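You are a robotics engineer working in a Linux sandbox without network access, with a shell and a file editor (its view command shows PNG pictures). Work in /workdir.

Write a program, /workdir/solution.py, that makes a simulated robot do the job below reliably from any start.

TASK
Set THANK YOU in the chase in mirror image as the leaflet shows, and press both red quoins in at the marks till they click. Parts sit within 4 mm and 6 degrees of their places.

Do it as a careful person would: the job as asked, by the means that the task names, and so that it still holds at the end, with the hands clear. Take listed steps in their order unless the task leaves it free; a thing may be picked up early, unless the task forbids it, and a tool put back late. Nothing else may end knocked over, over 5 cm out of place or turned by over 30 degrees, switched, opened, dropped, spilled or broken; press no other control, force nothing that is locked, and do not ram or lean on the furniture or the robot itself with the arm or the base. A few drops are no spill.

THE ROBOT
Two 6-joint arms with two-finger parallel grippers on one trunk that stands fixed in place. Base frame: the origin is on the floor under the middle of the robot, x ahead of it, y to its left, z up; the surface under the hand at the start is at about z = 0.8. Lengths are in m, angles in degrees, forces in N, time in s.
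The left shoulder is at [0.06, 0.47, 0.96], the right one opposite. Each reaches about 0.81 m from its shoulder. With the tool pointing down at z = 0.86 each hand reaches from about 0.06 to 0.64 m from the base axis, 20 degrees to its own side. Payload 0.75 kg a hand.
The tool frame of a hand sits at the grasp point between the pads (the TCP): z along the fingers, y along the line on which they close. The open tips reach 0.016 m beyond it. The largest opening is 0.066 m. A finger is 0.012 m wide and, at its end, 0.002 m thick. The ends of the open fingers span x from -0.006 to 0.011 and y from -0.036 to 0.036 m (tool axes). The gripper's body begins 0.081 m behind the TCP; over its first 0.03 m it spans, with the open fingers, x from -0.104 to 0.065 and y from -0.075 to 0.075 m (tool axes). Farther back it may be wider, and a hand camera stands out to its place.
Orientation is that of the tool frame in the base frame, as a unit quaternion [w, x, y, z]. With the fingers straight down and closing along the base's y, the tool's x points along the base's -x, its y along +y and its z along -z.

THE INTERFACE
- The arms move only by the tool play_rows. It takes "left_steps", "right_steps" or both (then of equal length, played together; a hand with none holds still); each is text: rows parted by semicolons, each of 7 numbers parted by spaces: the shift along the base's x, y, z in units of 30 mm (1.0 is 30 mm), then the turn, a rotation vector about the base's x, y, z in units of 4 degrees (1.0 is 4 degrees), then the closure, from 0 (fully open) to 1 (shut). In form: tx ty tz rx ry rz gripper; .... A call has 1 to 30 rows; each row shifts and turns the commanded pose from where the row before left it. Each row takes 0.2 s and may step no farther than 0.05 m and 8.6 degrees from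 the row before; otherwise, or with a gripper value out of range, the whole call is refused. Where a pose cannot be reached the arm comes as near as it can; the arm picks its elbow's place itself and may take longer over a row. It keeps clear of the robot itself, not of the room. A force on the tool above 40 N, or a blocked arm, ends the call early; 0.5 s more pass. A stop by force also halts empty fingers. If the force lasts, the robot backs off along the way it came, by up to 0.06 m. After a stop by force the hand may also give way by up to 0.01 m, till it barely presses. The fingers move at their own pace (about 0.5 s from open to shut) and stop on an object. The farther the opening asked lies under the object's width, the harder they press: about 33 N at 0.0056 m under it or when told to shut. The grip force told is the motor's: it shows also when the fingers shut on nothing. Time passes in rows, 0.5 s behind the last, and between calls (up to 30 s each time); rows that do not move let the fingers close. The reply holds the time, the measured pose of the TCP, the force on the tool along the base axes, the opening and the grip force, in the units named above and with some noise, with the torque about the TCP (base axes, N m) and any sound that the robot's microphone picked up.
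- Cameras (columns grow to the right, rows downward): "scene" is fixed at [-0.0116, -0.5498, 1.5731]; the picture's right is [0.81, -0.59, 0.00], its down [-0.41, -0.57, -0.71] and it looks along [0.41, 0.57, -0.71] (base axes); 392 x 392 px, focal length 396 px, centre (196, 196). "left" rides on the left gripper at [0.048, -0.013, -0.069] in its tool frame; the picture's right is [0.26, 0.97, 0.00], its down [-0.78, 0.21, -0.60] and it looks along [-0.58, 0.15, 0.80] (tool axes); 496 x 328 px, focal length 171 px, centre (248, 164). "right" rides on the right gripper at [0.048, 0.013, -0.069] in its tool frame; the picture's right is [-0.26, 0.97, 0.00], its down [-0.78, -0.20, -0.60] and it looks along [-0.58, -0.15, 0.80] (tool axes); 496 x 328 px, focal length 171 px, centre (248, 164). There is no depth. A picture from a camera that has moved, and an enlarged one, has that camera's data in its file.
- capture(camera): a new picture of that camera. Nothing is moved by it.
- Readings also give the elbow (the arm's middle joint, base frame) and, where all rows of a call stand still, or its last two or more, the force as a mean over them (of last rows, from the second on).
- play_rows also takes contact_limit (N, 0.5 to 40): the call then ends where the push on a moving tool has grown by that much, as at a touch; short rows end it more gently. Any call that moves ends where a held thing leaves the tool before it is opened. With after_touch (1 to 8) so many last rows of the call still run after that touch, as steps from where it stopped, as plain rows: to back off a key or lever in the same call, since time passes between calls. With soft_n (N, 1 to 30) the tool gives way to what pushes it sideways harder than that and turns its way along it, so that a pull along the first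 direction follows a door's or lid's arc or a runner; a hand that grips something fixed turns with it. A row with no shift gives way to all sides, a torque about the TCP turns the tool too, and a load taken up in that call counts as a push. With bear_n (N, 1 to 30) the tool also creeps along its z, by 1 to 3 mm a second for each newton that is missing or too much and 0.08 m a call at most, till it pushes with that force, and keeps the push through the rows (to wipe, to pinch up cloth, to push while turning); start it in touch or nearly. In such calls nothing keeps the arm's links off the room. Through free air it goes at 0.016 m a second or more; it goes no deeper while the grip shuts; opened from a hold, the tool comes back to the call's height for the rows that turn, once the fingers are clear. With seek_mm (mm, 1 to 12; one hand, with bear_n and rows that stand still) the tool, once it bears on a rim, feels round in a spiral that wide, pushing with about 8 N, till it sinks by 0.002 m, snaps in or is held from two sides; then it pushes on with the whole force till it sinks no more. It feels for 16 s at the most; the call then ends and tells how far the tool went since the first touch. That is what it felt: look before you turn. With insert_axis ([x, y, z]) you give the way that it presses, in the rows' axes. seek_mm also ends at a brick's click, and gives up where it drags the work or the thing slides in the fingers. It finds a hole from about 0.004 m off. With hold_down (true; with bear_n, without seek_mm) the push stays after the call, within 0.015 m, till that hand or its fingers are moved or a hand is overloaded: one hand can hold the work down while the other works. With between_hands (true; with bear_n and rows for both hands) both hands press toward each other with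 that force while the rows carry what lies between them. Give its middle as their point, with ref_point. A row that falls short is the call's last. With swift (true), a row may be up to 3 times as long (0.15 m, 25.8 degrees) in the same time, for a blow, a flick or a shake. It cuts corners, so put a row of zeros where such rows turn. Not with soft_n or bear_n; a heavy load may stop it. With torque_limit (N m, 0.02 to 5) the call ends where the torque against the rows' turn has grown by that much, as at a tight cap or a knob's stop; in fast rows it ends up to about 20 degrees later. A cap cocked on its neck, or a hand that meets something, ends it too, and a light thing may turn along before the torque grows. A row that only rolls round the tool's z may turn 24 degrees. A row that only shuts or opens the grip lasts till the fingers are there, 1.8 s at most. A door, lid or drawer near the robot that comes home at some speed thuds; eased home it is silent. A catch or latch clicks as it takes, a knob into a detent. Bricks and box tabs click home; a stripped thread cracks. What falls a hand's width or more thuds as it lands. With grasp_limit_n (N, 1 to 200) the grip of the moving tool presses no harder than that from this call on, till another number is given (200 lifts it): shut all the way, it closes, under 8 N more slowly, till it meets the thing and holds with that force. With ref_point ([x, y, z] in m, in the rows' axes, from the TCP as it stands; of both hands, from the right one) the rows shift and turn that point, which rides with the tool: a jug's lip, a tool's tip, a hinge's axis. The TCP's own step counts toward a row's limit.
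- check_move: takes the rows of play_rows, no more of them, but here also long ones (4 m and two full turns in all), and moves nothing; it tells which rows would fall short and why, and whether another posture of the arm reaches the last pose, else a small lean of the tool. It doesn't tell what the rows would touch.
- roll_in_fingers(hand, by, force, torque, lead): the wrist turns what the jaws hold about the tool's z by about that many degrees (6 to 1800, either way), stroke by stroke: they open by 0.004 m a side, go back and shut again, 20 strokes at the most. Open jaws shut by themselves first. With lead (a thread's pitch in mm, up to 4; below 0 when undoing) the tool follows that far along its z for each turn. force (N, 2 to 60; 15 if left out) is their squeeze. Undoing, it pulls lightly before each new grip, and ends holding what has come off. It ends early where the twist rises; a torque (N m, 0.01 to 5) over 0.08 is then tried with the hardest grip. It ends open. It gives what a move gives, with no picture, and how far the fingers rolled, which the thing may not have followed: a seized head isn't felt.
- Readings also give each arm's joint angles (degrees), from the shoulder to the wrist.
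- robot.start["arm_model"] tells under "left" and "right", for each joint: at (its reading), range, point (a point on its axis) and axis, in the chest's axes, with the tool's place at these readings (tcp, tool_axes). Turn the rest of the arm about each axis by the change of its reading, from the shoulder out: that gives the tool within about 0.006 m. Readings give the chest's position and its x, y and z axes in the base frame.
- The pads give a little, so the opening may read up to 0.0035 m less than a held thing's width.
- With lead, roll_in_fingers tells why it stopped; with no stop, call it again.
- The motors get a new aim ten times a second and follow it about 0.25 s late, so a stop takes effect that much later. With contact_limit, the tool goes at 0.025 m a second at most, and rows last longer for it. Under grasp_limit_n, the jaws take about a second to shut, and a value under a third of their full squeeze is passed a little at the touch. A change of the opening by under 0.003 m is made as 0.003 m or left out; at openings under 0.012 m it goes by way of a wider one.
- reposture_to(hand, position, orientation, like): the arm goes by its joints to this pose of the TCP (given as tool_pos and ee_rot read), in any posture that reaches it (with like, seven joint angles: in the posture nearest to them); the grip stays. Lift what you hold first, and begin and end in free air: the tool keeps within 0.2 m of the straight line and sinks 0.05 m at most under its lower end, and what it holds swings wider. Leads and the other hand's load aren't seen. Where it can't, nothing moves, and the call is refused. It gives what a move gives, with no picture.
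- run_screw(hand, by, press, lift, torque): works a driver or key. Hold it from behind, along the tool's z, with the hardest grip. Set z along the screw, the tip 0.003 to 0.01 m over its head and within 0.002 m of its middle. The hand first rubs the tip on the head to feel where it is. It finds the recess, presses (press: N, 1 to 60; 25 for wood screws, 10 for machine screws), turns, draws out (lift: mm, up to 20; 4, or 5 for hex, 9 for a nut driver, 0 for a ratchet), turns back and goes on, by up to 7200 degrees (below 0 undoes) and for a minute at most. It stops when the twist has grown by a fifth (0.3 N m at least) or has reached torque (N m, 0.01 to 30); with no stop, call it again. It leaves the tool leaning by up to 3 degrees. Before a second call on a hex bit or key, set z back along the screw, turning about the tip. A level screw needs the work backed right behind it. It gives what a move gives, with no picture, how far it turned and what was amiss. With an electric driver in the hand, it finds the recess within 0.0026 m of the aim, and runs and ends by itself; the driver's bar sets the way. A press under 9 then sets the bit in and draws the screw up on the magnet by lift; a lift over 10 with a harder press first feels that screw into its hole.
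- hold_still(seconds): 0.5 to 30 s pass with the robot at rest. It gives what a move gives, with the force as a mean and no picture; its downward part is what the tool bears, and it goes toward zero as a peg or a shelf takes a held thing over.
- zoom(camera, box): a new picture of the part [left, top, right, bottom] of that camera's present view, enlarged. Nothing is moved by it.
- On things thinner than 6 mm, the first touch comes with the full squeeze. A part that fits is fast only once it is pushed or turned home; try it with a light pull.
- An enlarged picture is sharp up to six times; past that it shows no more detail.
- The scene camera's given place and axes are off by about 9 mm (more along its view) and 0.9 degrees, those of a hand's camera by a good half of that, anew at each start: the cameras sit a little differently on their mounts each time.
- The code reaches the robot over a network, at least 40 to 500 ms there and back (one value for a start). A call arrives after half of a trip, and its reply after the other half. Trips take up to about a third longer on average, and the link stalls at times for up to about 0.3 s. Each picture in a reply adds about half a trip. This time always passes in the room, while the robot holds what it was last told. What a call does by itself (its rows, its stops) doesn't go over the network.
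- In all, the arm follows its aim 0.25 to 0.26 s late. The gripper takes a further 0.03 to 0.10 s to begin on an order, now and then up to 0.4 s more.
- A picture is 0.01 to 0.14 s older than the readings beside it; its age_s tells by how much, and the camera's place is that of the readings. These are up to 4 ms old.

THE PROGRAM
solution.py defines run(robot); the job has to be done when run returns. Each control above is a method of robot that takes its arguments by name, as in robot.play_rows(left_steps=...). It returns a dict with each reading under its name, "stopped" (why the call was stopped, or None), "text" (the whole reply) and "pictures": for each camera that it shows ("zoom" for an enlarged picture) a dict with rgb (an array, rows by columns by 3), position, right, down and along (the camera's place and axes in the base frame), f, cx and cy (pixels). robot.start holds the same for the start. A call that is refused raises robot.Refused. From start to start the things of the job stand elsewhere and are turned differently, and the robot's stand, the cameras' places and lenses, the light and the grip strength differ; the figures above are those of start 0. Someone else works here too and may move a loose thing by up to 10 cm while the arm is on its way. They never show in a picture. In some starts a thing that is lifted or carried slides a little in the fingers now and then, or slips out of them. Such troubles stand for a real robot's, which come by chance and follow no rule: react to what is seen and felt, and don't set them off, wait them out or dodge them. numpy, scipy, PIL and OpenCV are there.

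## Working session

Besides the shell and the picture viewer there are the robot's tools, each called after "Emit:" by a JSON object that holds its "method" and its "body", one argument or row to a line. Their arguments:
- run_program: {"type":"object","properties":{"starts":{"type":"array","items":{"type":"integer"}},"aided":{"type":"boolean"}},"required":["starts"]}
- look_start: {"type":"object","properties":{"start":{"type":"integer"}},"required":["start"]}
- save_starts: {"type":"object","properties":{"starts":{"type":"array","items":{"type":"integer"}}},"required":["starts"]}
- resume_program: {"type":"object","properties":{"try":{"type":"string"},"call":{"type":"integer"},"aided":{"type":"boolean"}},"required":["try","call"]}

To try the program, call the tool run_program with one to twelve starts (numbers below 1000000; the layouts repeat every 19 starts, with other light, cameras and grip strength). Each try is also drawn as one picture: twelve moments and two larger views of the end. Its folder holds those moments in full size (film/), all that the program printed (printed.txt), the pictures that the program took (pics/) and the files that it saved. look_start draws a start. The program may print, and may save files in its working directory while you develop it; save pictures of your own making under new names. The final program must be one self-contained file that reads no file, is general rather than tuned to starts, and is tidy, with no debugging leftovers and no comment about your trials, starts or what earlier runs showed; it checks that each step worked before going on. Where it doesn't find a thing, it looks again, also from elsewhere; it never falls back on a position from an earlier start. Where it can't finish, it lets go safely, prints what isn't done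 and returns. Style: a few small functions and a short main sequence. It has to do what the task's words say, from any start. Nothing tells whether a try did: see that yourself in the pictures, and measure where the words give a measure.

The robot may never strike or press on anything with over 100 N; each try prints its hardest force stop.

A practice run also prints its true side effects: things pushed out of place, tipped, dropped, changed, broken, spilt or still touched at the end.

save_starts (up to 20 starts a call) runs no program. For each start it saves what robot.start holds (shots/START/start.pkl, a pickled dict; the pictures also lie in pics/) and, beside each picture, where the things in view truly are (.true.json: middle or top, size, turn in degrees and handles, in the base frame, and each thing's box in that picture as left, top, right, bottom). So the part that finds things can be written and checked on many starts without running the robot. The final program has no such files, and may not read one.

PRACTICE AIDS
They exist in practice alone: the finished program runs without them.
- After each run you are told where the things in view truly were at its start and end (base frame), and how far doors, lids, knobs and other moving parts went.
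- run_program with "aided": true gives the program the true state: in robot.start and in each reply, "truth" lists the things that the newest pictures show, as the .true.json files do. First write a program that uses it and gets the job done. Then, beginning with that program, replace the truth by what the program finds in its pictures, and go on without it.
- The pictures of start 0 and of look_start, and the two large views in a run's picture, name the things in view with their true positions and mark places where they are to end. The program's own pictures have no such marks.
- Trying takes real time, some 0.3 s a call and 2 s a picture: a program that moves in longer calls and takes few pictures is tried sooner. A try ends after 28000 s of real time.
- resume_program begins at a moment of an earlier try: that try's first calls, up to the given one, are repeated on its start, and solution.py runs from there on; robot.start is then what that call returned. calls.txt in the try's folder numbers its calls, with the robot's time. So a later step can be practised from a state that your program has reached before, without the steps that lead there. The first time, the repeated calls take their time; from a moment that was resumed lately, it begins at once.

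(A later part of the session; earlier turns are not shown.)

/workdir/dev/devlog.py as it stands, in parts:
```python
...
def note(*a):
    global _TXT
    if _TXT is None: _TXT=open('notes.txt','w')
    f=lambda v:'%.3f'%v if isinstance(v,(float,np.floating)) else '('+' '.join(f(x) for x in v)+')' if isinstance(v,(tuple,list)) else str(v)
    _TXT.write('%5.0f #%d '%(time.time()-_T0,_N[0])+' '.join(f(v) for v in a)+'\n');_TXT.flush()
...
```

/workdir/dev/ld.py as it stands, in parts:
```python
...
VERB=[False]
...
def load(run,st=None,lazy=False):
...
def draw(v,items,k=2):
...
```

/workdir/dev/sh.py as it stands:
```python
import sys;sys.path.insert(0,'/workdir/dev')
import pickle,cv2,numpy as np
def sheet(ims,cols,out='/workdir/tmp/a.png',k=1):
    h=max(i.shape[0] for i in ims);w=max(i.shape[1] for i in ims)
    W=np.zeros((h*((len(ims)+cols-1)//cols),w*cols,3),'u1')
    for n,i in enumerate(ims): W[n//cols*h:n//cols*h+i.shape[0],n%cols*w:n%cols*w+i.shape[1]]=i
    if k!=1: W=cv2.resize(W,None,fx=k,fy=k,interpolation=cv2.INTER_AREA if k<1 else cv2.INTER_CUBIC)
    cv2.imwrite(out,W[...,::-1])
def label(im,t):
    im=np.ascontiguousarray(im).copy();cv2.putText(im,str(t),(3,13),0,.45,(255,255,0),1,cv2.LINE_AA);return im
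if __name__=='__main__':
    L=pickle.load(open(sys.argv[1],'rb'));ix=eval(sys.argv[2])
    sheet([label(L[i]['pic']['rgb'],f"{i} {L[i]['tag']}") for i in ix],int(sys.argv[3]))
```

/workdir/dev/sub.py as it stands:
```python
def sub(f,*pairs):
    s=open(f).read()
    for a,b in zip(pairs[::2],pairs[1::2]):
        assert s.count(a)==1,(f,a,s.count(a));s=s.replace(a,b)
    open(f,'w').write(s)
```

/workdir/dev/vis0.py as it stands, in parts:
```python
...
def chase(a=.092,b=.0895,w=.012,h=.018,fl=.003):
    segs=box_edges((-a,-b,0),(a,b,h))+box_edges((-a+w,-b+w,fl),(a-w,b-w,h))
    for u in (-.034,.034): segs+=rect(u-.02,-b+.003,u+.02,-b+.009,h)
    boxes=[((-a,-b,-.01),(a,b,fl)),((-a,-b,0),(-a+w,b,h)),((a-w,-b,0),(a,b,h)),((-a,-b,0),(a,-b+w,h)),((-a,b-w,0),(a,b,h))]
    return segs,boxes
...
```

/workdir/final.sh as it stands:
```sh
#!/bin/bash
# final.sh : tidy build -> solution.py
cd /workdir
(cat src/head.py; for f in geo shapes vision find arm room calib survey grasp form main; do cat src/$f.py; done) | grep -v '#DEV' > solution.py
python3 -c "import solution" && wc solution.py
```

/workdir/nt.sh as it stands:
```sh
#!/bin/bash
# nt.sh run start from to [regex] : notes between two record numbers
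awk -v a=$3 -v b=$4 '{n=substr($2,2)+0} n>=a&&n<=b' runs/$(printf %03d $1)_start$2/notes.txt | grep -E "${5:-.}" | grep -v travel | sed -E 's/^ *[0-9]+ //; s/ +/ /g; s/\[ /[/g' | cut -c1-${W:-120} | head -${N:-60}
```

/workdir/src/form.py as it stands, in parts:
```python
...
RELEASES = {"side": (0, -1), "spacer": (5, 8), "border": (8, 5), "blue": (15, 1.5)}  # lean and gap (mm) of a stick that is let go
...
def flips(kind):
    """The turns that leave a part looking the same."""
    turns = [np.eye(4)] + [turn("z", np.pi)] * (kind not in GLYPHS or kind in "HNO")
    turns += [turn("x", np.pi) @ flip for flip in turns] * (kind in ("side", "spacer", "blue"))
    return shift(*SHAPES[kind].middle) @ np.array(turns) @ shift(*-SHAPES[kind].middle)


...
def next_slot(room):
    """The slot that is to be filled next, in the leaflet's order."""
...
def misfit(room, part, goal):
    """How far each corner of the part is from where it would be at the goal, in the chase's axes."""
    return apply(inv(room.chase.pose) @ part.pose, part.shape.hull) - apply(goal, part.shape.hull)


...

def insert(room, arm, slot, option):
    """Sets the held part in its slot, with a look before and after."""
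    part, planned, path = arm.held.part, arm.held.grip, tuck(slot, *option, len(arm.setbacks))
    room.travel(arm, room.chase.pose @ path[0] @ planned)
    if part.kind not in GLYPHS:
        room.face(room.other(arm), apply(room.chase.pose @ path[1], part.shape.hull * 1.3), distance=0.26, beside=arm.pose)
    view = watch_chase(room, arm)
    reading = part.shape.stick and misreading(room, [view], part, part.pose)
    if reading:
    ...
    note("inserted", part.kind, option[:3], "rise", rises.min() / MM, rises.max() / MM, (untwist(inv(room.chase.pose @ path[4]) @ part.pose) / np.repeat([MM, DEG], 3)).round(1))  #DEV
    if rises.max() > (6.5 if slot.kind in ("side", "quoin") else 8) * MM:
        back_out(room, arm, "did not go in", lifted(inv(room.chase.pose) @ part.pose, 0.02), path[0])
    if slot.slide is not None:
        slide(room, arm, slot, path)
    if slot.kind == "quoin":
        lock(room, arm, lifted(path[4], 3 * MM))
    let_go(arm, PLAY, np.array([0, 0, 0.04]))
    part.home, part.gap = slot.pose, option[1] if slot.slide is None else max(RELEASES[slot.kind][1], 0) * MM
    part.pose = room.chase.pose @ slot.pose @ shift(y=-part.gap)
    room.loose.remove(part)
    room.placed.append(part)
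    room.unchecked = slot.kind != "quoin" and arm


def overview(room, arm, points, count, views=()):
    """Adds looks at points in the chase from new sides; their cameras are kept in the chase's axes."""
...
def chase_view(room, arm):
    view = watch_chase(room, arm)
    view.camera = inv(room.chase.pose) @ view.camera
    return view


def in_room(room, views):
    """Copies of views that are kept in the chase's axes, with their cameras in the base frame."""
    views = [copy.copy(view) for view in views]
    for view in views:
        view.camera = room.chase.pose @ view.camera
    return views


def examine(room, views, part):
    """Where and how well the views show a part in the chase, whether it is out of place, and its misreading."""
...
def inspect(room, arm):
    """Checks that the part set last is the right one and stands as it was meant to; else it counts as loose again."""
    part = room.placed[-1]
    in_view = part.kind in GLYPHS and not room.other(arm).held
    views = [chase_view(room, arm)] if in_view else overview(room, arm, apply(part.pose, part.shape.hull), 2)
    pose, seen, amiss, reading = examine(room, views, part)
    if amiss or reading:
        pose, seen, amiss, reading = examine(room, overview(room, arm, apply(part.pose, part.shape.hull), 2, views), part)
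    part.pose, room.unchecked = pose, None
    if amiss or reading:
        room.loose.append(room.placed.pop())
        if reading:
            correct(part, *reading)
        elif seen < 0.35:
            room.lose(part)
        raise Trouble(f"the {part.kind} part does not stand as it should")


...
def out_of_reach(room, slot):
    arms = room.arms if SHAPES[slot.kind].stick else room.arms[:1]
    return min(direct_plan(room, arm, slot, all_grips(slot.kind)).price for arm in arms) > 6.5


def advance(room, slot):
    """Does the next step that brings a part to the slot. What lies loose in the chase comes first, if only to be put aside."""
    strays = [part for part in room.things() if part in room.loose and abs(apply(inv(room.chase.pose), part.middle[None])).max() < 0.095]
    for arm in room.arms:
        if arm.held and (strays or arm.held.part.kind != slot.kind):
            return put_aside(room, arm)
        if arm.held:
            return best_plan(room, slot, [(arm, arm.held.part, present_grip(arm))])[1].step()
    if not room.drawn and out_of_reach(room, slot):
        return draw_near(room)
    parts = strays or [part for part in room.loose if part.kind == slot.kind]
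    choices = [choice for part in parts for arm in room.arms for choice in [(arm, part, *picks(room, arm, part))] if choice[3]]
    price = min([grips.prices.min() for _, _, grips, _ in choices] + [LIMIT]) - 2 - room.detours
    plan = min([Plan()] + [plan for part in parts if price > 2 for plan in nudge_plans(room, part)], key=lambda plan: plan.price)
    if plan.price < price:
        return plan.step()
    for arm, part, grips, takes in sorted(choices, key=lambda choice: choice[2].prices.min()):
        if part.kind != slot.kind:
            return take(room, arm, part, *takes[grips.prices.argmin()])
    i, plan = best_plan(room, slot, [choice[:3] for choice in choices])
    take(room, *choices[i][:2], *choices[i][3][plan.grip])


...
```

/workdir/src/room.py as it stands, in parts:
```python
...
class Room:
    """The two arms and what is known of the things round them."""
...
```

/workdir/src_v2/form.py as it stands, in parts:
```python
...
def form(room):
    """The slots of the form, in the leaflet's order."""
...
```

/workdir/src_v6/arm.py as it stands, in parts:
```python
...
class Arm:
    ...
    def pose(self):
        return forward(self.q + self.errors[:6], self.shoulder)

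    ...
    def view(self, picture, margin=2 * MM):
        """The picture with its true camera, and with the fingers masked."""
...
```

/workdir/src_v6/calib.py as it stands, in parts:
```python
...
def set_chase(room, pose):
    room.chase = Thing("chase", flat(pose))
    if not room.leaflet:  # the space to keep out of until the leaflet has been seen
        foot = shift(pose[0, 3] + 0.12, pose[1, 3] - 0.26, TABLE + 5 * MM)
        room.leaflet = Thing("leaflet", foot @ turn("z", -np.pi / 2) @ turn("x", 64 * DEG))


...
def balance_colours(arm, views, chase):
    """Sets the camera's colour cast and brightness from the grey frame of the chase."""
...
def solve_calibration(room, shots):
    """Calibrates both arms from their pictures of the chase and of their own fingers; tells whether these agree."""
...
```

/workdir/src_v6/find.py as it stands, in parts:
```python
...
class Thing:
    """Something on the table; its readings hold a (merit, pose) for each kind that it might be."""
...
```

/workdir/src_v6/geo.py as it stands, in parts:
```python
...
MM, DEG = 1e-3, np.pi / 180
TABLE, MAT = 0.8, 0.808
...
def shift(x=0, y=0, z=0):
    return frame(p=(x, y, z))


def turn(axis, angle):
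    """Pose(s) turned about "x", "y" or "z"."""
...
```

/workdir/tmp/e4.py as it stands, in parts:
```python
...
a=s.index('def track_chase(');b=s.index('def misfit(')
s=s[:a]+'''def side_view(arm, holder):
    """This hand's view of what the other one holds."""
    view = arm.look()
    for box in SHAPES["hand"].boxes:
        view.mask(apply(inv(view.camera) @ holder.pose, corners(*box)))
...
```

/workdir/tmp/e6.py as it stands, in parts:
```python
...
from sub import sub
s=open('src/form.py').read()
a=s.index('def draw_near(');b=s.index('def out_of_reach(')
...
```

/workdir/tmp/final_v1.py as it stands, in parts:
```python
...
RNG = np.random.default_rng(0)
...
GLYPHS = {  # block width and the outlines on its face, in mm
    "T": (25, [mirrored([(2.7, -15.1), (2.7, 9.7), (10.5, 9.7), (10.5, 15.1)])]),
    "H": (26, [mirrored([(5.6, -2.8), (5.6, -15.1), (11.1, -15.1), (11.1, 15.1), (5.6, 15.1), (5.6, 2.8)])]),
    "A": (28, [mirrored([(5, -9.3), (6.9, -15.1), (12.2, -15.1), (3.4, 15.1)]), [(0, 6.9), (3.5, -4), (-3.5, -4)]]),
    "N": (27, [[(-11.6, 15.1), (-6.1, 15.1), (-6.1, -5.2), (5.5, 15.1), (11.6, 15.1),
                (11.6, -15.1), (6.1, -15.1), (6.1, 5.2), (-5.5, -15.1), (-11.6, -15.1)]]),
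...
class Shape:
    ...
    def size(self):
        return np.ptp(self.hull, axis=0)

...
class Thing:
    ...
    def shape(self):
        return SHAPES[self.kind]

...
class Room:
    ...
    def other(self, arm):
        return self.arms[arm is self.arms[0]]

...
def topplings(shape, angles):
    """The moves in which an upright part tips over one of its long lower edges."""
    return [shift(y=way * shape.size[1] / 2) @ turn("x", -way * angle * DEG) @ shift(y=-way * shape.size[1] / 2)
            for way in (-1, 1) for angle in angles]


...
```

```bash
cd /workdir && ls runs/042_start313/pics/*.png | head -22 | xargs -n1 basename | tr '\n' ' '; sed -n 60,200p dev/ld.py; sed -n '/^def track/,/^def distances/p' src/find.py; cat runs/042_start313/pics/440_z*.json
```

```text
000_left.png 000_right.png 000_scene.png 004_left.png 006_left.png 009_left.png 011_left.png 014_left.png 018_left.png 021_left.png 025_right.png 027_right.png 030_right.png 032_right.png 035_right.png 038_right.png 041_zoom.png 043_zoom.png 046_zoom.png 048_zoom.png 051_zoom.png 053_zoom.png         for t in T:
            n=t['name'];k='blue' if 'blue' in n else 'quoin' if 'quoin' in n else kind_of(n)
            tr[k,round(t['centre'][0],2),round(t['centre'][1],2)]=dict(t,kind=k)
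    tr=list(tr.values());tr=[t for i,t in enumerate(tr) if not any(u['kind']==t['kind'] and norm(np.subtract(u['centre'],t['centre']))<.005 for u in tr[:i])]
    return room,[a for a in room.arms if a.name==h][0],vs,[t for t in tr if t['kind'] in WANT[h]]
def pmap(f,items):
    import multiprocessing as mp
    with mp.get_context('fork').Pool(2) as p: return p.map(f,items,1)
def state(L,i):
    """the room of the last snapshot at or before record i"""
    import base64,zlib
    while L[i]['tag']!='state': i-=1
    S=pickle.loads(L[i]['S']);room=blank(L)
    def T(d):
        if d: t=Thing(d['kind'],d['pose']);vars(t).update(d);return t
    for a,d in zip(room.arms,S['arms']): vars(a).update(d)
    vars(room).update({k:[T(t) for t in v] if isinstance(v,list) else T(v) for k,v in S['room'].items()})
    return room
def chase_at(L,i):
    while not(L[i]['tag']=='track' and L[i]['kind']=='chase'): i-=1
    return L[i]['pose']
def track(views, thing, others, sigma, mishaps=(), toll=15):
    """Follows a thing from its known pose. Gives the new pose, its support, and whether it has
    jumped: by far more than sigma, or by one of the mishaps (moves in its own axes)."""
    guesses = [(np.eye(4), sigma), (np.eye(4), 5 * sigma)] + [(mishap, 2 * sigma) for mishap in mishaps]
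    fits = [fit_near(views, Thing(thing.kind, thing.pose @ move), others, spread) for move, spread in guesses]
    best = np.argmax([merit - toll * (i > 0) for i, (_, merit, _) in enumerate(fits)])
    found = Thing(thing.kind, fits[best][0])
    slid = lengthwise([unhidden(view, found, others) for view in views], thing.shape, found.pose, toll / 2)
    if norm(slid - found.pose) > 2.5 * MM:
        fits, best = fits + [fit_near(views, Thing(thing.kind, slid), others, sigma)], len(fits)
    note("track", thing.kind, (untwist(inv(thing.pose) @ fits[best][0]) / np.repeat([MM, DEG], 3)).round(1), fits[best][2], "gain", np.round([fit[1] - fits[0][1] for fit in fits[1:]]), f"JUMP{best}" * int(best > 0))  #DEV
    record("track", kind=thing.kind, before=thing.pose, pose=fits[best][0], fits=fits, sigma=sigma, cameras=[view.camera for view in views], others=[(t.kind, t.pose) for t in others], support=[fits[best][2]])  #DEV
    return fits[best][0], fits[best][2], best > 0


def distances(points, boxes):
{"position": [0.5384, 0.1958, 1.0345], "right": [-0.4022, -0.3889, 0.8288], "down": [-0.4258, 0.8808, 0.2067], "along": [-0.8105, -0.2698, -0.5199], "f": 273.7, "cx": 248.0, "cy": 262.4, "age_s": 0.047}
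```

```bash
cd /workdir && cat >> dev/ld.py <<'E'
def pics(run,st):
    import json
    P=sorted(glob.glob('/workdir/runs/%03d_start%d/pics/*.png'%(run,st)),key=lambda p:int(os.path.basename(p).split('_')[0]))
    return [dict(json.load(open(p[:-3]+'json')),rgb=cv2.imread(p)[...,::-1].copy(),name=os.path.basename(p)) for p in P]
def recal(run,st,x,y,yaw):
    """a room calibrated from the pictures of a run without log"""
    class R: start=pickle.load(open('/workdir/shots/%d/start.pkl'%st,'rb'))
    room=Room(R);P=pics(run,st);set_chase(room,shift(x,y,TABLE)@turn('z',yaw*DEG))
    z=[i for i,p in enumerate(P) if 'zoom' in p['name']][0]
    shots=[(room.arms['right' in p['name']],p) for p in P[z-12:z]]
    print('cal',solve_calibration(room,shots))
    for arm in room.arms: balance_colours(arm,[arm.view(p) for a,p in shots if a is arm],room.chase)
    return room,P
E
cat > dev/t_313.py <<'E'
from ld import *
room,P=recal(42,313,.401,.016,-94);arm=room.arms[1]
while len(room.placed)<18:
    slot=next_slot(room);t=Thing(slot.kind,room.chase.pose@slot.pose);t.home=slot.pose;t.gap=0;room.placed.append(t)
part=room.placed[-1];part.pose=room.chase.pose@part.home@shift(y=-1.5*MM);VERB[0]=True
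import inspect as _
def views(idx,width):
    V=[]
    for i in idx:
        arm.width=width;arm.look=lambda box=None,i=i:arm.view(P[i],1.2*MM);V.append(chase_view(room,arm))
    return V
V=views(range(158,162),.018)
for k in (2,4): r=examine(room,V[:k],part);print(r[1:])
ims=[draw(v,[(part.shape,part.pose,(0,255,0)),(part.shape,r[0],(255,255,0))],2)[:430,150:850] for v in in_room(room,V)]
cv2.imwrite('/workdir/tmp/a.png',np.vstack([np.hstack(ims[:2]),np.hstack(ims[2:])])[...,::-1])
V=views((176,177),.018);print(examine(room,V,part)[1:])
E
cd dev && python3 t_313.py 2>&1 | tail -20
```

```text
cal True
track chase [-0.60 -0.50  1.10 -0.10  0.20 -0.40] 0.67 gain [ 1.00] 
track chase [-0.30 -0.10  0.60 -0.20  0.20  0.10] 0.67 gain [-1.00] 
track chase [ 0.10  0.10  0.90 -0.00  0.20 -0.20] 0.70 gain [-0.00] 
track chase [ 0.60  0.50  0.40 -0.10  0.20  0.10] 0.70 gain [-0.00] 
track blue [ 0.80  2.40  3.00 19.70 -0.20  0.10] 0.61 gain [ 15.00  -6.00 -22.00  -2.00 -16.00  20.00 -36.00 -90.00 -49.00 -32.00 -54.00] JUMP6
placed blue [ 0.80  2.40  3.00 19.70 -0.20  0.10] 0.61 JUMPED
(np.float32(0.6088594), np.True_, None)
track blue [ 1.10 -4.60  0.10 -2.00  0.10 -0.30] 0.64 gain [   9.00  -35.00  -59.00  -40.00  -70.00   12.00  -82.00 -154.00  -95.00  -66.00 -106.00] 
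placed blue [ 1.10 -4.60  0.10 -2.00  0.10 -0.30] 0.64 
(np.float32(0.63764614), np.False_, None)
track chase [-0.80 -0.20  0.50 -0.20  0.20  0.00] 0.67 gain [ 0.00] 
track chase [ 0.30 -0.30  1.00 -0.10  0.20 -0.00] 0.67 gain [ 1.00] 
track blue [ 0.30  0.60  0.00  0.20  0.00  0.40] 0.68 gain [ -6.00 -27.00 -35.00 -29.00 -53.00 -21.00 -67.00 -82.00 -44.00 -35.00 -87.00] 
placed blue [ 0.30  0.60  0.00  0.20  0.00  0.40] 0.68 
(np.float32(0.68376404), np.False_, None)
```

View /workdir/tmp/a.png

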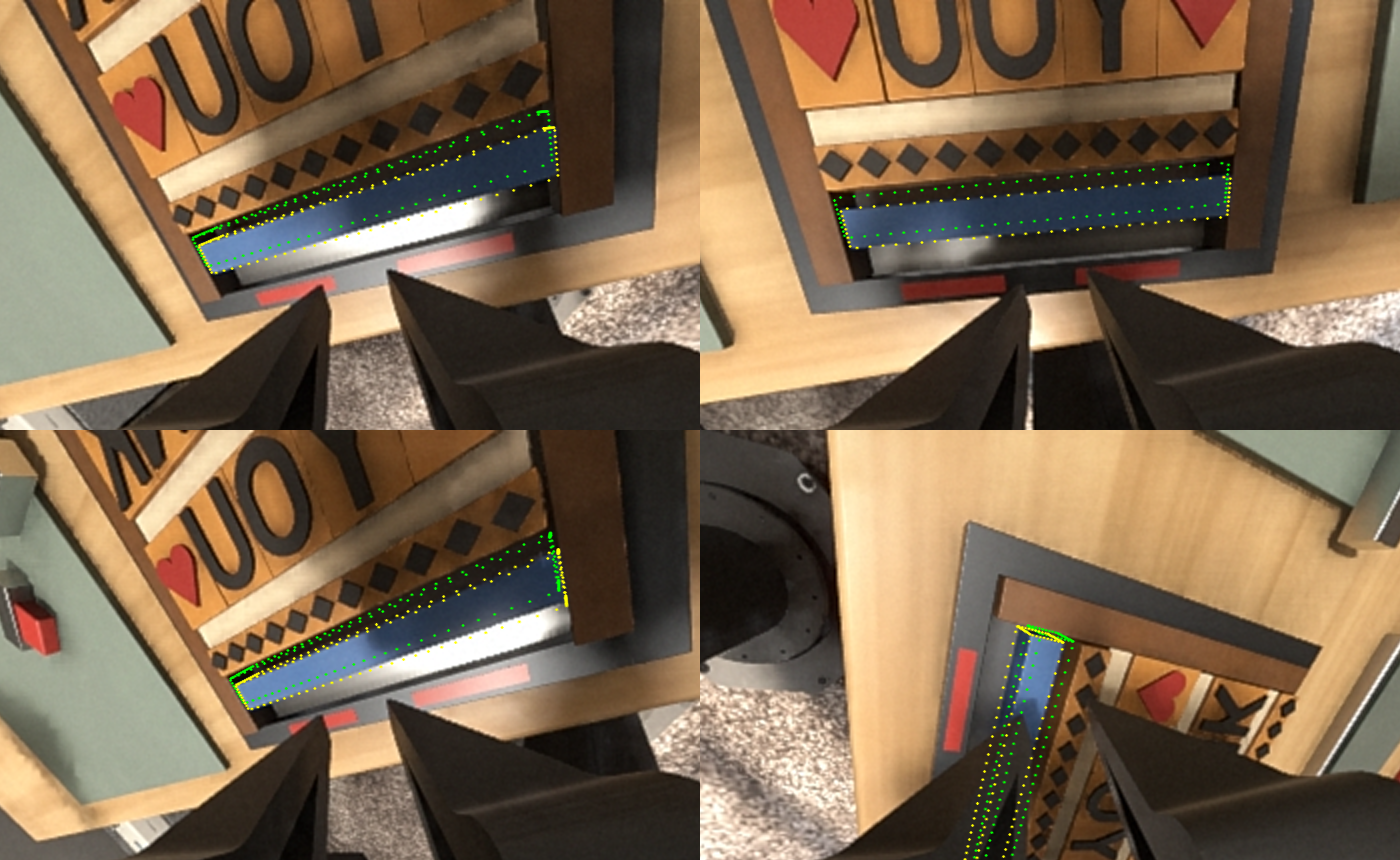

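```bash
cd /workdir && python3 - <<'E'
import sys;sys.path.insert(0,'dev')
from sub import sub
sub('src/form.py','''def insert(room, arm, slot, option):''','''def count_in(room, arm, part, slot, gap):
    """Counts the part as set, by the gap short of its slot; the arm is to inspect it."""
    part.home, part.gap, part.pose = slot.pose, gap, room.chase.pose @ slot.pose @ shift(y=-gap)
    room.loose.remove(part)
    room.placed.append(part)
    room.unchecked = slot.kind != "quoin" and arm


def final_gaps(slot):
    """The gaps by which a part may be left short of its slot."""
    return slot.gaps if slot.slide is None else [max(RELEASES[slot.kind][1], 0) * MM]


def stands_at(room, part, goal):
    return any((abs(misfit(room, part, goal @ flip)) < np.array([5, 5, 3]) * MM).all() for flip in flips(part.kind))


def insert(room, arm, slot, option):''',
'''    part.home, part.gap = slot.pose, option[1] if slot.slide is None else max(RELEASES[slot.kind][1], 0) * MM
    part.pose = room.chase.pose @ slot.pose @ shift(y=-part.gap)
    room.loose.remove(part)
    room.placed.append(part)
    room.unchecked = slot.kind != "quoin" and arm


def overview''','''    count_in(room, arm, part, slot, option[1] if slot.slide is None else final_gaps(slot)[0])


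def overview''',
'''    in_view = part.kind in GLYPHS and not room.other(arm).held
''','''    in_view = part.kind in GLYPHS and arm in room.busy and not room.other(arm).held
''',
'''    if not room.drawn and out_of_reach(room, slot):''','''    for part, gap in itertools.product(strays, final_gaps(slot)):
        if part.kind == slot.kind != "quoin" and stands_at(room, part, slot.pose @ shift(y=-gap)):
            note("ADOPTED", part.kind, gap)  #DEV
            return count_in(room, room.arms[RNG.integers(2)], part, slot, gap)
    if not room.drawn and out_of_reach(room, slot):''',
'''    """Does the next step that brings a part to the slot. What lies loose in the chase comes first, if only to be put aside."""''',
'''    """Does the next step that brings a part to the slot. What lies loose in the chase comes first: it is put aside or
    set anew, unless it stands as if it had been set.""" '''.rstrip())
E
cat > dev/inject2.py <<'E'
_examine=examine;_inspect=inspect;_R=np.random.default_rng(int(time.time()*1000)%99991);_FALSE=[0,False,set()]
def examine(room,views,part):
    pose,seen,amiss,reading=_examine(room,views,part)
    if _FALSE[1]:
        half=part.shape.size[0]/2
        return pose@(topplings(part.shape,[20])[_FALSE[1]-1] if _FALSE[1]<3 else shift(half)@turn('y',np.arctan(5*MM/half))@shift(-half)),seen,True,None
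    return pose,seen,amiss,reading
def inspect(room,arm):
    n=len(room.placed);stick=room.placed[-1].shape.stick
    if n not in _FALSE[2] and _FALSE[0]<5 and _R.random()<(.8 if n==18 else .35 if stick or n in(9,15) else .08):
        _FALSE[0]+=1;_FALSE[1]=int(_R.integers(1,4));note('TROUBLE the FALSE',_FALSE[1])
    _FALSE[2].add(n)
    try: _inspect(room,arm)
    finally: _FALSE[1]=False
E
./mk.sh dev/inject2.py src/main.py
```

```text
(no output)
```

Emit:
{"method": "run_program", "body": {
  "starts": [322,324,327,329,331,335]
}}

```text
start 322: the program ran to its end; ended at 1604 s after 652 calls; force stops 0; side effects: none; picture: runs/044_start322/film.png
truly, at the start (base frame, m): printing chase middle [0.364, -0.045, 0.809], turned -95.0 degrees; letter t block middle [0.303, 0.403, 0.82], turned 29.0 degrees; letter h block middle [0.462, 0.31, 0.82], turned 62.0 degrees; letter a block middle [0.497, 0.105, 0.817], turned -126.0 degrees; letter n block middle [0.323, 0.103, 0.82], turned -73.0 degrees; letter k block middle [0.266, 0.353, 0.817], turned 91.0 degrees; heart block middle [0.414, 0.208, 0.82], turned -24.0 degrees; letter y block middle [0.295, 0.264, 0.82], turned -60.0 degrees; letter o block middle [0.378, 0.112, 0.82], turned -123.0 degrees; letter u block middle [0.359, 0.306, 0.82], turned -42.0 degrees; heart block middle [0.328, 0.175, 0.82], turned -117.0 degrees; long side stick middle [0.385, -0.203, 0.817], turned -4.0 degrees; long side stick middle [0.372, -0.403, 0.817], turned -4.0 degrees; diamond border middle [0.38, -0.283, 0.82], turned -4.0 degrees; diamond border middle [0.429, -0.481, 0.82], turned 16.0 degrees; pale spacer stick middle [0.382, -0.243, 0.817], turned -4.0 degrees
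truly, at the end (base frame, m): printing chase middle [0.365, -0.045, 0.809], turned -95.0 degrees; letter t block middle [0.399, -0.101, 0.82], turned -95.0 degrees; letter h block middle [0.401, -0.076, 0.82], turned -95.0 degrees; letter a block middle [0.403, -0.049, 0.82], turned -95.0 degrees; letter n block middle [0.405, -0.021, 0.82], turned -95.0 degrees; letter k block middle [0.407, 0.005, 0.82], turned -95.0 degrees; heart block middle [0.363, 0.009, 0.82], turned -95.0 degrees; letter y block middle [0.357, -0.07, 0.82], turned -95.0 degrees; letter o block middle [0.359, -0.043, 0.82], turned 85.0 degrees; letter u block middle [0.361, -0.017, 0.82], turned -95.0 degrees; heart block middle [0.355, -0.097, 0.82], turned -95.0 degrees; long side stick middle [0.36, -0.118, 0.817], turned 176.0 degrees; long side stick middle [0.371, 0.029, 0.817], turned 175.0 degrees; diamond border middle [0.436, -0.05, 0.82], turned -95.0 degrees; diamond border middle [0.326, -0.04, 0.82], turned 85.0 degrees; pale spacer stick middle [0.425, -0.049, 0.817], turned -95.0 degrees
Trying again: the right arm was stopped.
Trying again: the side part does not stand as it should.
Trying again: the fingers missed the side part.
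Trying again: the spacer part does not stand as it should.
Trying again: the O part does not stand as it should.
Trying again: the heart part does not stand as it should.
Trying again: the right arm was stopped.
Trying again: the blue part does not stand as it should.
Trying again: there is no way to bring a blue part to its place.
The form is set and both quoins have clicked.
20 1791

start 324: the program ran to its end; ended at 1894 s after 805 calls; force stops 0; side effects: none; picture: runs/044_start324/film.png
truly, at the start (base frame, m): printing chase middle [0.507, 0.004, 0.809], turned -87.0 degrees; letter t block middle [0.587, 0.295, 0.82], turned -91.0 degrees; letter h block middle [0.511, 0.458, 0.82], turned -155.0 degrees; letter a block middle [0.421, 0.171, 0.818], turned 104.0 degrees; letter n block middle [0.537, 0.203, 0.82], turned 160.0 degrees; letter k block middle [0.431, 0.312, 0.82], turned -104.0 degrees; heart block middle [0.487, 0.199, 0.82], turned -84.0 degrees; letter y block middle [0.646, 0.182, 0.816], turned -163.0 degrees; letter o block middle [0.555, 0.141, 0.817], turned 19.0 degrees; letter u block middle [0.539, 0.368, 0.82], turned 26.0 degrees; heart block middle [0.422, 0.242, 0.818], turned 64.0 degrees; long side stick middle [0.53, -0.13, 0.817], turned 0.0 degrees; long side stick middle [0.53, -0.33, 0.817], turned 0.0 degrees; diamond border middle [0.53, -0.21, 0.82], turned 0.0 degrees; diamond border middle [0.463, -0.426, 0.82], turned 27.0 degrees; pale spacer stick middle [0.472, -0.182, 0.817], turned 179.0 degrees
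truly, at the end (base frame, m): printing chase middle [0.48, 0.007, 0.809], turned -86.0 degrees; letter t block middle [0.521, -0.044, 0.82], turned -86.0 degrees; letter h block middle [0.519, -0.018, 0.82], turned -86.0 degrees; letter a block middle [0.518, 0.009, 0.82], turned -86.0 degrees; letter n block middle [0.516, 0.036, 0.82], turned 94.0 degrees; letter k block middle [0.514, 0.063, 0.82], turned -86.0 degrees; heart block middle [0.477, -0.047, 0.82], turned -86.0 degrees; letter y block middle [0.475, -0.02, 0.82], turned -86.0 degrees; letter o block middle [0.474, 0.008, 0.82], turned -86.0 degrees; letter u block middle [0.472, 0.034, 0.82], turned -86.0 degrees; heart block middle [0.47, 0.06, 0.82], turned -86.0 degrees; long side stick middle [0.475, 0.08, 0.817], turned 4.0 degrees; long side stick middle [0.485, -0.066, 0.817], turned -176.0 degrees; diamond border middle [0.44, 0.005, 0.82], turned 94.0 degrees; diamond border middle [0.551, 0.011, 0.82], turned -86.0 degrees; pale spacer stick middle [0.54, 0.011, 0.817], turned -86.0 degrees
Trying again: the T part does not stand as it should.
Trying again: the K part does not stand as it should.
Trying again: the heart part does not stand as it should.
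Trying again: the border part does not stand as it should.
Trying again: the blue part does not stand as it should.
Trying again: the fingers missed the blue part.
Trying again: there is no way to bring a blue part to its place.
Trying again: there is no way to bring a blue part to its place.
Trying again: there is no way to bring a blue part to its place.
Trying again: there is no way to bring a blue part to its place.
Trying again: there is no way to bring a blue part to its place.
Trying again: there is no way to bring a blue part to its place.
Trying again: there is no way to bring a blue part to its place.
Trying again: there is no way to bring a blue part to its place.
Trying again: there is no way to bring a blue part to its place.
Trying again: there is no way to bring a blue part to its place.
Trying again: there is no way to bring a blue part to its place.
Trying again: there is no way to bring a blue part to its place.
Trying again: there is no way to bring a blue part to its place.
Trying again: there is no way to bring a blue part to its place.
Trying again: there is no way to bring a blue part to its place.
Trying again: there is no way to bring a blue part to its place.
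Trying again: there is no way to bring a blue part to its place.
Trying again: there is no way to bring a blue part to its place.
Trying again: there is no way to bring a blue part to its place.
Trying again: there is no way to bring a blue part to its place.
Trying again: there is no way to bring a blue part to its place.
Trying again: there is no way to bring a blue part to its place.
Trying again: there is no way to bring a blue part to its place.
Trying again: there is no way to bring a blue part to its place.
Trying again: there is no way to bring a blue part to its place.
Trying again: there is no way to bring a blue part to its place.
Trying again: there is no way to bring a blue part to its place.
Trying again: there is no way to bring a blue part to its place.
Not done: no blue part got to its place. Still to set: blue, quoin, quoin.
17 1974

start 327: the program ran to its end; ended at 2099 s after 887 calls; force stops 0; side effects: none; picture: runs/044_start327/film.png
truly, at the start (base frame, m): printing chase middle [0.543, 0.021, 0.809], turned -179.0 degrees; letter a block middle [0.526, 0.268, 0.82], turned -163.0 degrees; letter n block middle [0.54, 0.416, 0.82], turned 157.0 degrees; letter k block middle [0.677, 0.21, 0.82], turned 97.0 degrees; heart block middle [0.481, 0.359, 0.82], turned -131.0 degrees; letter y block middle [0.696, 0.155, 0.816], turned 80.0 degrees; letter o block middle [0.471, 0.212, 0.818], turned -72.0 degrees; letter u block middle [0.453, 0.275, 0.813], turned 8.0 degrees; heart block middle [0.566, 0.478, 0.817], turned 9.0 degrees; long side stick middle [0.58, -0.13, 0.817], turned 0.0 degrees; long side stick middle [0.608, -0.329, 0.817], turned 179.0 degrees; diamond border middle [0.459, -0.219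, 0.806], turned 86.0 degrees; diamond border middle [0.58, -0.41, 0.82], turned 0.0 degrees; pale spacer stick middle [0.58, -0.17, 0.817], turned 0.0 degrees; pale spacer stick middle [0.58, -0.29, 0.817], turned 0.0 degrees; pale spacer stick middle [0.618, -0.477, 0.809], turned -154.0 degrees
truly, at the end (base frame, m): printing chase middle [0.573, -0.013, 0.809], turned -175.0 degrees; letter t block middle [0.524, -0.055, 0.82], turned -175.0 degrees; letter h block middle [0.549, -0.053, 0.82], turned 5.0 degrees; letter a block middle [0.576, -0.05, 0.82], turned -175.0 degrees; letter n block middle [0.604, -0.048, 0.82], turned -175.0 degrees; letter k block middle [0.63, -0.045, 0.82], turned -175.0 degrees; heart block middle [0.626, -0.001, 0.82], turned -175.0 degrees; letter y block middle [0.547, -0.009, 0.82], turned -175.0 degrees; letter o block middle [0.574, -0.006, 0.82], turned -175.0 degrees; letter u block middle [0.6, -0.004, 0.82], turned -175.0 degrees; heart block middle [0.52, -0.011, 0.82], turned -175.0 degrees; long side stick middle [0.646, -0.006, 0.817], turned 95.0 degrees; long side stick middle [0.5, -0.02, 0.817], turned -85.0 degrees; diamond border middle [0.57, 0.027, 0.82], turned -175.0 degrees; diamond border middle [0.58, -0.083, 0.82], turned 5.0 degrees; pale spacer stick middle [0.579, -0.072, 0.817], turned 5.0 degrees
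Trying again: the side part does not stand as it should.
Trying again: the spacer part does not stand as it should.
Trying again: the K part does not stand as it should.
Trying again: the chase is not where it was.
Trying again: the chase is not where it was.
Trying again: the chase is not where it was.
Trying again: the chase is not where it was.
Trying again: the chase is not where it was.
Trying again: the chase is not where it was.
Trying again: the chase is not where it was.
Trying again: the chase is not where it was.
Trying again: the chase is not where it was.
Trying again: the chase is not where it was.
Trying again: the chase is not where it was.
Trying again: the chase is not where it was.
Trying again: the chase is not where it was.
The form is set and both quoins have clicked.
20 2448

start 329: the program ran to its end; ended at 1656 s after 688 calls; force stops 0; side effects: none; picture: runs/044_start329/film.png
truly, at the start (base frame, m): printing chase middle [0.475, 0.171, 0.809], turned 89.0 degrees; letter t block middle [0.471, 0.446, 0.82], turned -86.0 degrees; letter h block middle [0.5, 0.549, 0.82], turned -133.0 degrees; letter a block middle [0.596, 0.46, 0.817], turned -162.0 degrees; letter n block middle [0.42, 0.376, 0.82], turned -97.0 degrees; letter k block middle [0.439, 0.517, 0.82], turned -133.0 degrees; heart block middle [0.467, 0.634, 0.816], turned -136.0 degrees; letter y block middle [0.532, 0.456, 0.82], turned 135.0 degrees; letter o block middle [0.472, 0.324, 0.82], turned 178.0 degrees; letter u block middle [0.595, 0.515, 0.817], turned -136.0 degrees; heart block middle [0.412, 0.419, 0.82], turned -90.0 degrees; long side stick middle [0.47, 0.014, 0.817], turned -3.0 degrees; long side stick middle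 [0.461, -0.186, 0.817], turned -3.0 degrees; diamond border middle [0.466, -0.066, 0.82], turned -3.0 degrees; diamond border middle [0.565, -0.096, 0.82], turned -88.0 degrees; pale spacer stick middle [0.447, -0.025, 0.817], turned -173.0 degrees
truly, at the end (base frame, m): printing chase middle [0.471, 0.172, 0.809], turned 90.0 degrees; letter t block middle [0.434, 0.225, 0.82], turned 90.0 degrees; letter h block middle [0.434, 0.2, 0.82], turned -90.0 degrees; letter a block middle [0.434, 0.173, 0.82], turned 90.0 degrees; letter n block middle [0.434, 0.145, 0.82], turned -90.0 degrees; letter k block middle [0.433, 0.119, 0.82], turned 90.0 degrees; heart block middle [0.478, 0.226, 0.82], turned 90.0 degrees; letter y block middle [0.478, 0.198, 0.82], turned 90.0 degrees; letter o block middle [0.478, 0.171, 0.82], turned -90.0 degrees; letter u block middle [0.478, 0.145, 0.82], turned 90.0 degrees; heart block middle [0.477, 0.118, 0.82], turned 90.0 degrees; long side stick middle [0.471, 0.098, 0.817], turned 0.0 degrees; long side stick middle [0.472, 0.245, 0.817], turned 180.0 degrees; diamond border middle [0.4, 0.172, 0.82], turned 90.0 degrees; diamond border middle [0.511, 0.173, 0.82], turned -90.0 degrees; pale spacer stick middle [0.412, 0.172, 0.817], turned 90.0 degrees
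Trying again: the T part does not stand as it should.
Trying again: the heart part does not stand as it should.
Trying again: the left arm was stopped.
Trying again: the blue part is not where it was.
Trying again: the blue part does not stand as it should.
Trying again: the fingers missed the blue part.
Trying again: the left arm was stopped.
The form is set and both quoins have clicked.
20 1896

start 331: the program ran to its end; ended at 1694 s after 691 calls; force stops 0; side effects: none; picture: runs/044_start331/film.png
truly, at the start (base frame, m): printing chase middle [0.458, 0.015, 0.809], turned 174.0 degrees; letter t block middle [0.574, 0.292, 0.82], turned -40.0 degrees; letter h block middle [0.409, 0.198, 0.82], turned -3.0 degrees; letter a block middle [0.461, 0.274, 0.82], turned -19.0 degrees; letter k block middle [0.488, 0.348, 0.82], turned -94.0 degrees; heart block middle [0.509, 0.226, 0.82], turned -6.0 degrees; letter y block middle [0.4, 0.325, 0.82], turned 129.0 degrees; letter o block middle [0.505, 0.158, 0.819], turned -147.0 degrees; letter u block middle [0.609, 0.453, 0.814], turned 78.0 degrees; heart block middle [0.614, 0.239, 0.813], turned 14.0 degrees; long side stick middle [0.48, -0.13, 0.817], turned 0.0 degrees; long side stick middle [0.48, -0.33, 0.817], turned 0.0 degrees; diamond border middle [0.369, -0.309, 0.812], turned -91.0 degrees; diamond border middle [0.447, -0.446, 0.816], turned 164.0 degrees; pale spacer stick middle [0.42, -0.163, 0.817], turned -2.0 degrees; pale spacer stick middle [0.48, -0.29, 0.817], turned 0.0 degrees
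truly, at the end (base frame, m): printing chase middle [0.459, 0.012, 0.809], turned 175.0 degrees; letter t block middle [0.404, -0.022, 0.82], turned 175.0 degrees; letter h block middle [0.429, -0.024, 0.82], turned -5.0 degrees; letter a block middle [0.456, -0.026, 0.82], turned 175.0 degrees; letter n block middle [0.484, -0.028, 0.82], turned 175.0 degrees; letter k block middle [0.51, -0.031, 0.82], turned 175.0 degrees; heart block middle [0.514, 0.013, 0.82], turned 175.0 degrees; letter y block middle [0.435, 0.02, 0.82], turned 175.0 degrees; letter o block middle [0.462, 0.018, 0.82], turned 175.0 degrees; letter u block middle [0.488, 0.015, 0.82], turned 175.0 degrees; heart block middle [0.408, 0.022, 0.82], turned 175.0 degrees; long side stick middle [0.533, 0.006, 0.817], turned 85.0 degrees; long side stick middle [0.386, 0.018, 0.817], turned -95.0 degrees; diamond border middle [0.464, 0.051, 0.82], turned 175.0 degrees; diamond border middle [0.454, -0.059, 0.82], turned -5.0 degrees; pale spacer stick middle [0.455, -0.048, 0.817], turned 175.0 degrees
Trying again: the side part does not stand as it should.
Trying again: the border part does not stand as it should.
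Trying again: the spacer part does not stand as it should.
Trying again: the H part does not stand as it should.
Trying again: the T part does not stand as it should.
The form is set and both quoins have clicked.
20 1948

start 335: the program ran to its end; ended at 1063 s after 418 calls; force stops 0; side effects: none; picture: runs/044_start335/film.png
truly, at the start (base frame, m): printing chase middle [0.546, 0.015, 0.809], turned -92.0 degrees; letter t block middle [0.453, 0.22, 0.82], turned 130.0 degrees; letter h block middle [0.443, 0.385, 0.82], turned 111.0 degrees; letter a block middle [0.535, 0.149, 0.82], turned 69.0 degrees; letter n block middle [0.508, 0.305, 0.82], turned -109.0 degrees; letter k block middle [0.622, 0.316, 0.82], turned -112.0 degrees; heart block middle [0.564, 0.307, 0.82], turned 33.0 degrees; letter y block middle [0.647, 0.466, 0.816], turned -73.0 degrees; letter o block middle [0.511, 0.459, 0.82], turned -94.0 degrees; letter u block middle [0.447, 0.332, 0.82], turned 129.0 degrees; heart block middle [0.587, 0.146, 0.82], turned 11.0 degrees; long side stick middle [0.539, -0.162, 0.817], turned 1.0 degrees; long side stick middle [0.443, -0.36, 0.817], turned 97.0 degrees; diamond border middle [0.539, -0.242, 0.82], turned 1.0 degrees; diamond border middle [0.541, -0.442, 0.82], turned 1.0 degrees; pale spacer stick middle [0.539, -0.202, 0.817], turned 1.0 degrees
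truly, at the end (base frame, m): printing chase middle [0.546, 0.016, 0.809], turned -92.0 degrees; letter t block middle [0.512, -0.038, 0.82], turned -92.0 degrees; letter h block middle [0.536, -0.009, 0.82], turned -85.0 degrees; letter a block middle [0.535, 0.149, 0.82], turned 69.0 degrees; letter n block middle [0.508, 0.305, 0.82], turned -109.0 degrees; letter k block middle [0.622, 0.316, 0.82], turned -112.0 degrees; heart block middle [0.564, 0.307, 0.82], turned 33.0 degrees; letter y block middle [0.647, 0.466, 0.816], turned -73.0 degrees; letter o block middle [0.511, 0.459, 0.82], turned -94.0 degrees; heart block middle [0.587, 0.146, 0.82], turned 11.0 degrees; long side stick middle [0.543, -0.058, 0.817], turned -2.0 degrees; long side stick middle [0.548, 0.089, 0.817], turned -2.0 degrees; diamond border middle [0.576, 0.015, 0.82], turned 87.0 degrees; diamond border middle [0.541, -0.442, 0.82], turned 1.0 degrees; pale spacer stick middle [0.556, 0.016, 0.817], turned 95.0 degrees; pale spacer stick middle [0.54, -0.322, 0.817], turned 1.0 degrees
Trying again: the side part does not stand as it should.
Trying again: the border part does not stand as it should.
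Trying again: the spacer part does not stand as it should.
Trying again: the H part does not stand as it should.
Trying again: the fingers missed the H part.
Not done: a H part is lost. Still to set: N, A, H, T, spacer, heart, U, O, Y, heart, spacer, border, blue, quoin, quoin.
5 1096
```

```bash
cd /workdir; grep -c ADOPT runs/044_*/notes.txt; for s in 324 335 327; do echo == $s; grep -n "FALSE\|ADOPT\|missed\|=====\|drawn\|nudged" runs/044_start$s/notes.txt | sed -E 's/^[0-9]+: *[0-9]+ //' | tr '\n' ';' | sed 's/=====//g' | cut -c1-900; echo; done
```

```text
runs/044_start322/notes.txt:3
runs/044_start324/notes.txt:3
runs/044_start327/notes.txt:1
runs/044_start329/notes.txt:2
runs/044_start331/notes.txt:2
runs/044_start335/notes.txt:1
== 324
#102  side 0;#147  side 1;#191  border 2;#227  spacer 3;#263  T 4;#284 TROUBLE the FALSE 3;#302 ADOPTED T 0.072;#313  H 5;#338  A 6;#363  N 7;#388  K 8;#408 TROUBLE the FALSE 3;#425 ADOPTED K 0.072;#436  spacer 9;#480  heart 10;#506  Y 11;#549  O 12;#574  U 13;#599  heart 14;#619 TROUBLE the FALSE 2;#662  spacer 15;#706  border 16;#739 TROUBLE the FALSE 3;#763 ADOPTED border 0.005;#773  blue 17;#807 TROUBLE the FALSE 3;#833 TROUBLE the fingers missed the blue part;

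== 335
#61  side 0;#107 TROUBLE the FALSE 1;#170  side 1;#215  border 2;#240 TROUBLE the FALSE 1;#264 ADOPTED border 0.038;#274  spacer 3;#300 TROUBLE the FALSE 3;#389  T 4;#414  H 5;#434 TROUBLE the FALSE 1;#454 TROUBLE the fingers missed the H part;

== 327
#101  side 0;#164  side 1;#197 TROUBLE the FALSE 1;#266  border 2;#303  spacer 3;#328 TROUBLE the FALSE 1;#352 ADOPTED spacer 0.036;#363  K 4;#384 TROUBLE the FALSE 3;#426  N 5;#451  A 6;#476  H 7;#501  T 8;#526  spacer 9;#657  heart 10;#682  U 11;#725  O 12;#750  Y 13;#793  heart 14;#939 TROUBLE the FALSE 1;#953  spacer 15;#999 TROUBLE the FALSE 1;#1033  border 16;#1090  blue 17;#1147  quoin 18;#1216  quoin 19;
```

```bash
cd /workdir && N=60 W=150 ./nt.sh 44 324 800 900; echo; N=70 W=150 ./nt.sh 44 335 425 520
```

```text
#802 track chase [-0. 0.2 0.3 0. -0.2 0.1] 0.673 gain [-1.] 
#803 track chase [-0.5 0.5 1.2 0.1 -0.2 0. ] 0.674 gain [-2.] 
#804 track blue [0.2 -0. -0.3 -0. 0.2 0.1] 0.553 gain [1. -28. -13. -8. -31.] 
#805 slid 0.537 1.180 2.007
#807 TROUBLE the FALSE 3
#811 track chase [-0.1 1. -0.1 -0.1 0. -0.3] 0.589 gain [-0.] 
#815 track chase [0.5 -0.2 0.3 -0. 0.1 0. ] 0.681 gain [0.] 
#816 track blue [-0.7 -0.5 -0.3 1. 0.1 0.5] 0.700 gain [1. -47. -68. -64. -83. -44. -76. -101. -67. -73. -91.] 
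#817 placed blue [-0.7 -0.5 -0.3 1. 0.1 0.5] 0.700 
#820 track chase [-0.6 0.2 0.1 0. 0.1 0.1] 0.613 gain [1.] 
#824 track chase [0.4 -0.2 0.2 0.1 -0. -0.2] 0.693 gain [0.] 
#825 track blue [-0.9 -0.8 -0. 0.5 -0.1 0.2] 0.688 gain [2. -76. -110. -72. -107. -35. -135. -181. -126. -106. -144.] 
#826 placed blue [-0.9 -0.8 -0. 0.5 -0.1 0.2] 0.688 
#826 TROUBLE the blue part does not stand as it should
#826 plan blue left insert (2.703 3.209)
#830 track blue [-0.5 -1.7 -1.3 1.7 -3. 0.8] 0.776 gain [2.] 
#832 clasp blue 1.500 [-1.5 0.2 -4.5 -20.3 -0.7 0.2]
#833 TROUBLE the fingers missed the blue part
#843 gather missing () unsure ()
#843 gather missing () unsure ()
#843 gather missing () unsure ()
#843 gather missing () unsure ()
#843 TROUBLE there is no way to bring a blue part to its place
#853 gather missing () unsure ()
#853 gather missing () unsure ()
#853 gather missing () unsure ()
#853 gather missing () unsure ()
#853 TROUBLE there is no way to bring a blue part to its place
#863 gather missing () unsure ()
#863 gather missing () unsure ()
#863 gather missing () unsure ()
#863 gather missing () unsure ()
#863 TROUBLE there is no way to bring a blue part to its place
#873 gather missing () unsure ()
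#873 gather missing () unsure ()
#873 gather missing () unsure ()
#873 gather missing () unsure ()
#873 TROUBLE there is no way to bring a blue part to its place
#883 gather missing () unsure ()
#883 gather missing () unsure ()
#883 gather missing () unsure ()
#883 gather missing () unsure ()
#883 TROUBLE there is no way to bring a blue part to its place
#893 gather missing () unsure ()
#893 gather missing () unsure ()
#893 gather missing () unsure ()
#893 gather missing () unsure ()
#893 TROUBLE there is no way to bring a blue part to its place

#426 track chase [0.1 -0.3 -0.3 0.2 -0.1 0.2] 0.673 gain [0.] 
#427 track H [0.2 -0.1 -1.5 0.1 -0. 0. ] 0.608 gain [2. -23. -12. -6. -29.] 
#431 track chase [-0.1 -0.1 -0.2 0.3 -0.1 0.1] 0.682 gain [1.] 
#432 track H [0.2 -0.1 -1.5 0.2 0.2 0. ] 0.617 gain [3. -29. -11. -7. -21.] 
#433 inserted H (0.000 0.070 10) rise 0.480 0.899 [-0.1 -4.1 3. 0.2 0.6 0.3]
#434 TROUBLE the FALSE 1
#436 track chase [0.1 0.2 -0.6 0.1 -0.3 -0.2] 0.672 gain [0.] 
#437 track H [0.1 1.9 -0. -0.2 0.1 -0. ] 0.518 gain [1. -19. -66. -26. -50. -17. -64. -50. -17. -63. -59.] 
#438 placed H [0.1 1.9 -0. -0.2 0.1 -0. ] 0.518 
#438 glyph H 52.001 [-65. 0. -65.] -26.596 
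#441 track chase [0. 0.1 0. 0.2 -0.1 -0.1] 0.673 gain [0.] 
#445 track chase [-0. 0.3 0.1 -0.1 -0.3 0.1] 0.611 gain [0.] 
#446 track H [0.1 2.2 -0.4 0.5 -0.2 0.5] 0.525 gain [3. -88. -203. -93. -164. -75. -191. -174. -81. -194. -186.] 
#447 placed H [0.1 2.2 -0.4 0.5 -0.2 0.5] 0.525 
#447 glyph H 155.378 [-168. 0. -168.] -72.927 
#447 TROUBLE the H part does not stand as it should
#447 plan H right insert (2.341 2.234)
#451 track H [1.4 4.8 -0.8 -3.6 -1. -1.5] 0.482 gain [12.] 
#452 glyph H 46.160 [-35. -0. -35.] -22.623 
#453 clasp H 1.500 [4. 3.8 -5. -0.9 0.6 0.2]
#454 TROUBLE the fingers missed the H part
#464 gather missing (H) unsure ()
#470 gather missing (H) unsure ()
#476 gather missing (H) unsure ()
#482 gather missing (H) unsure ()
#493 gather missing (H) unsure ()
#499 gather missing (H) unsure ()
#505 gather missing (H) unsure ()
#511 gather missing (H) unsure ()
```

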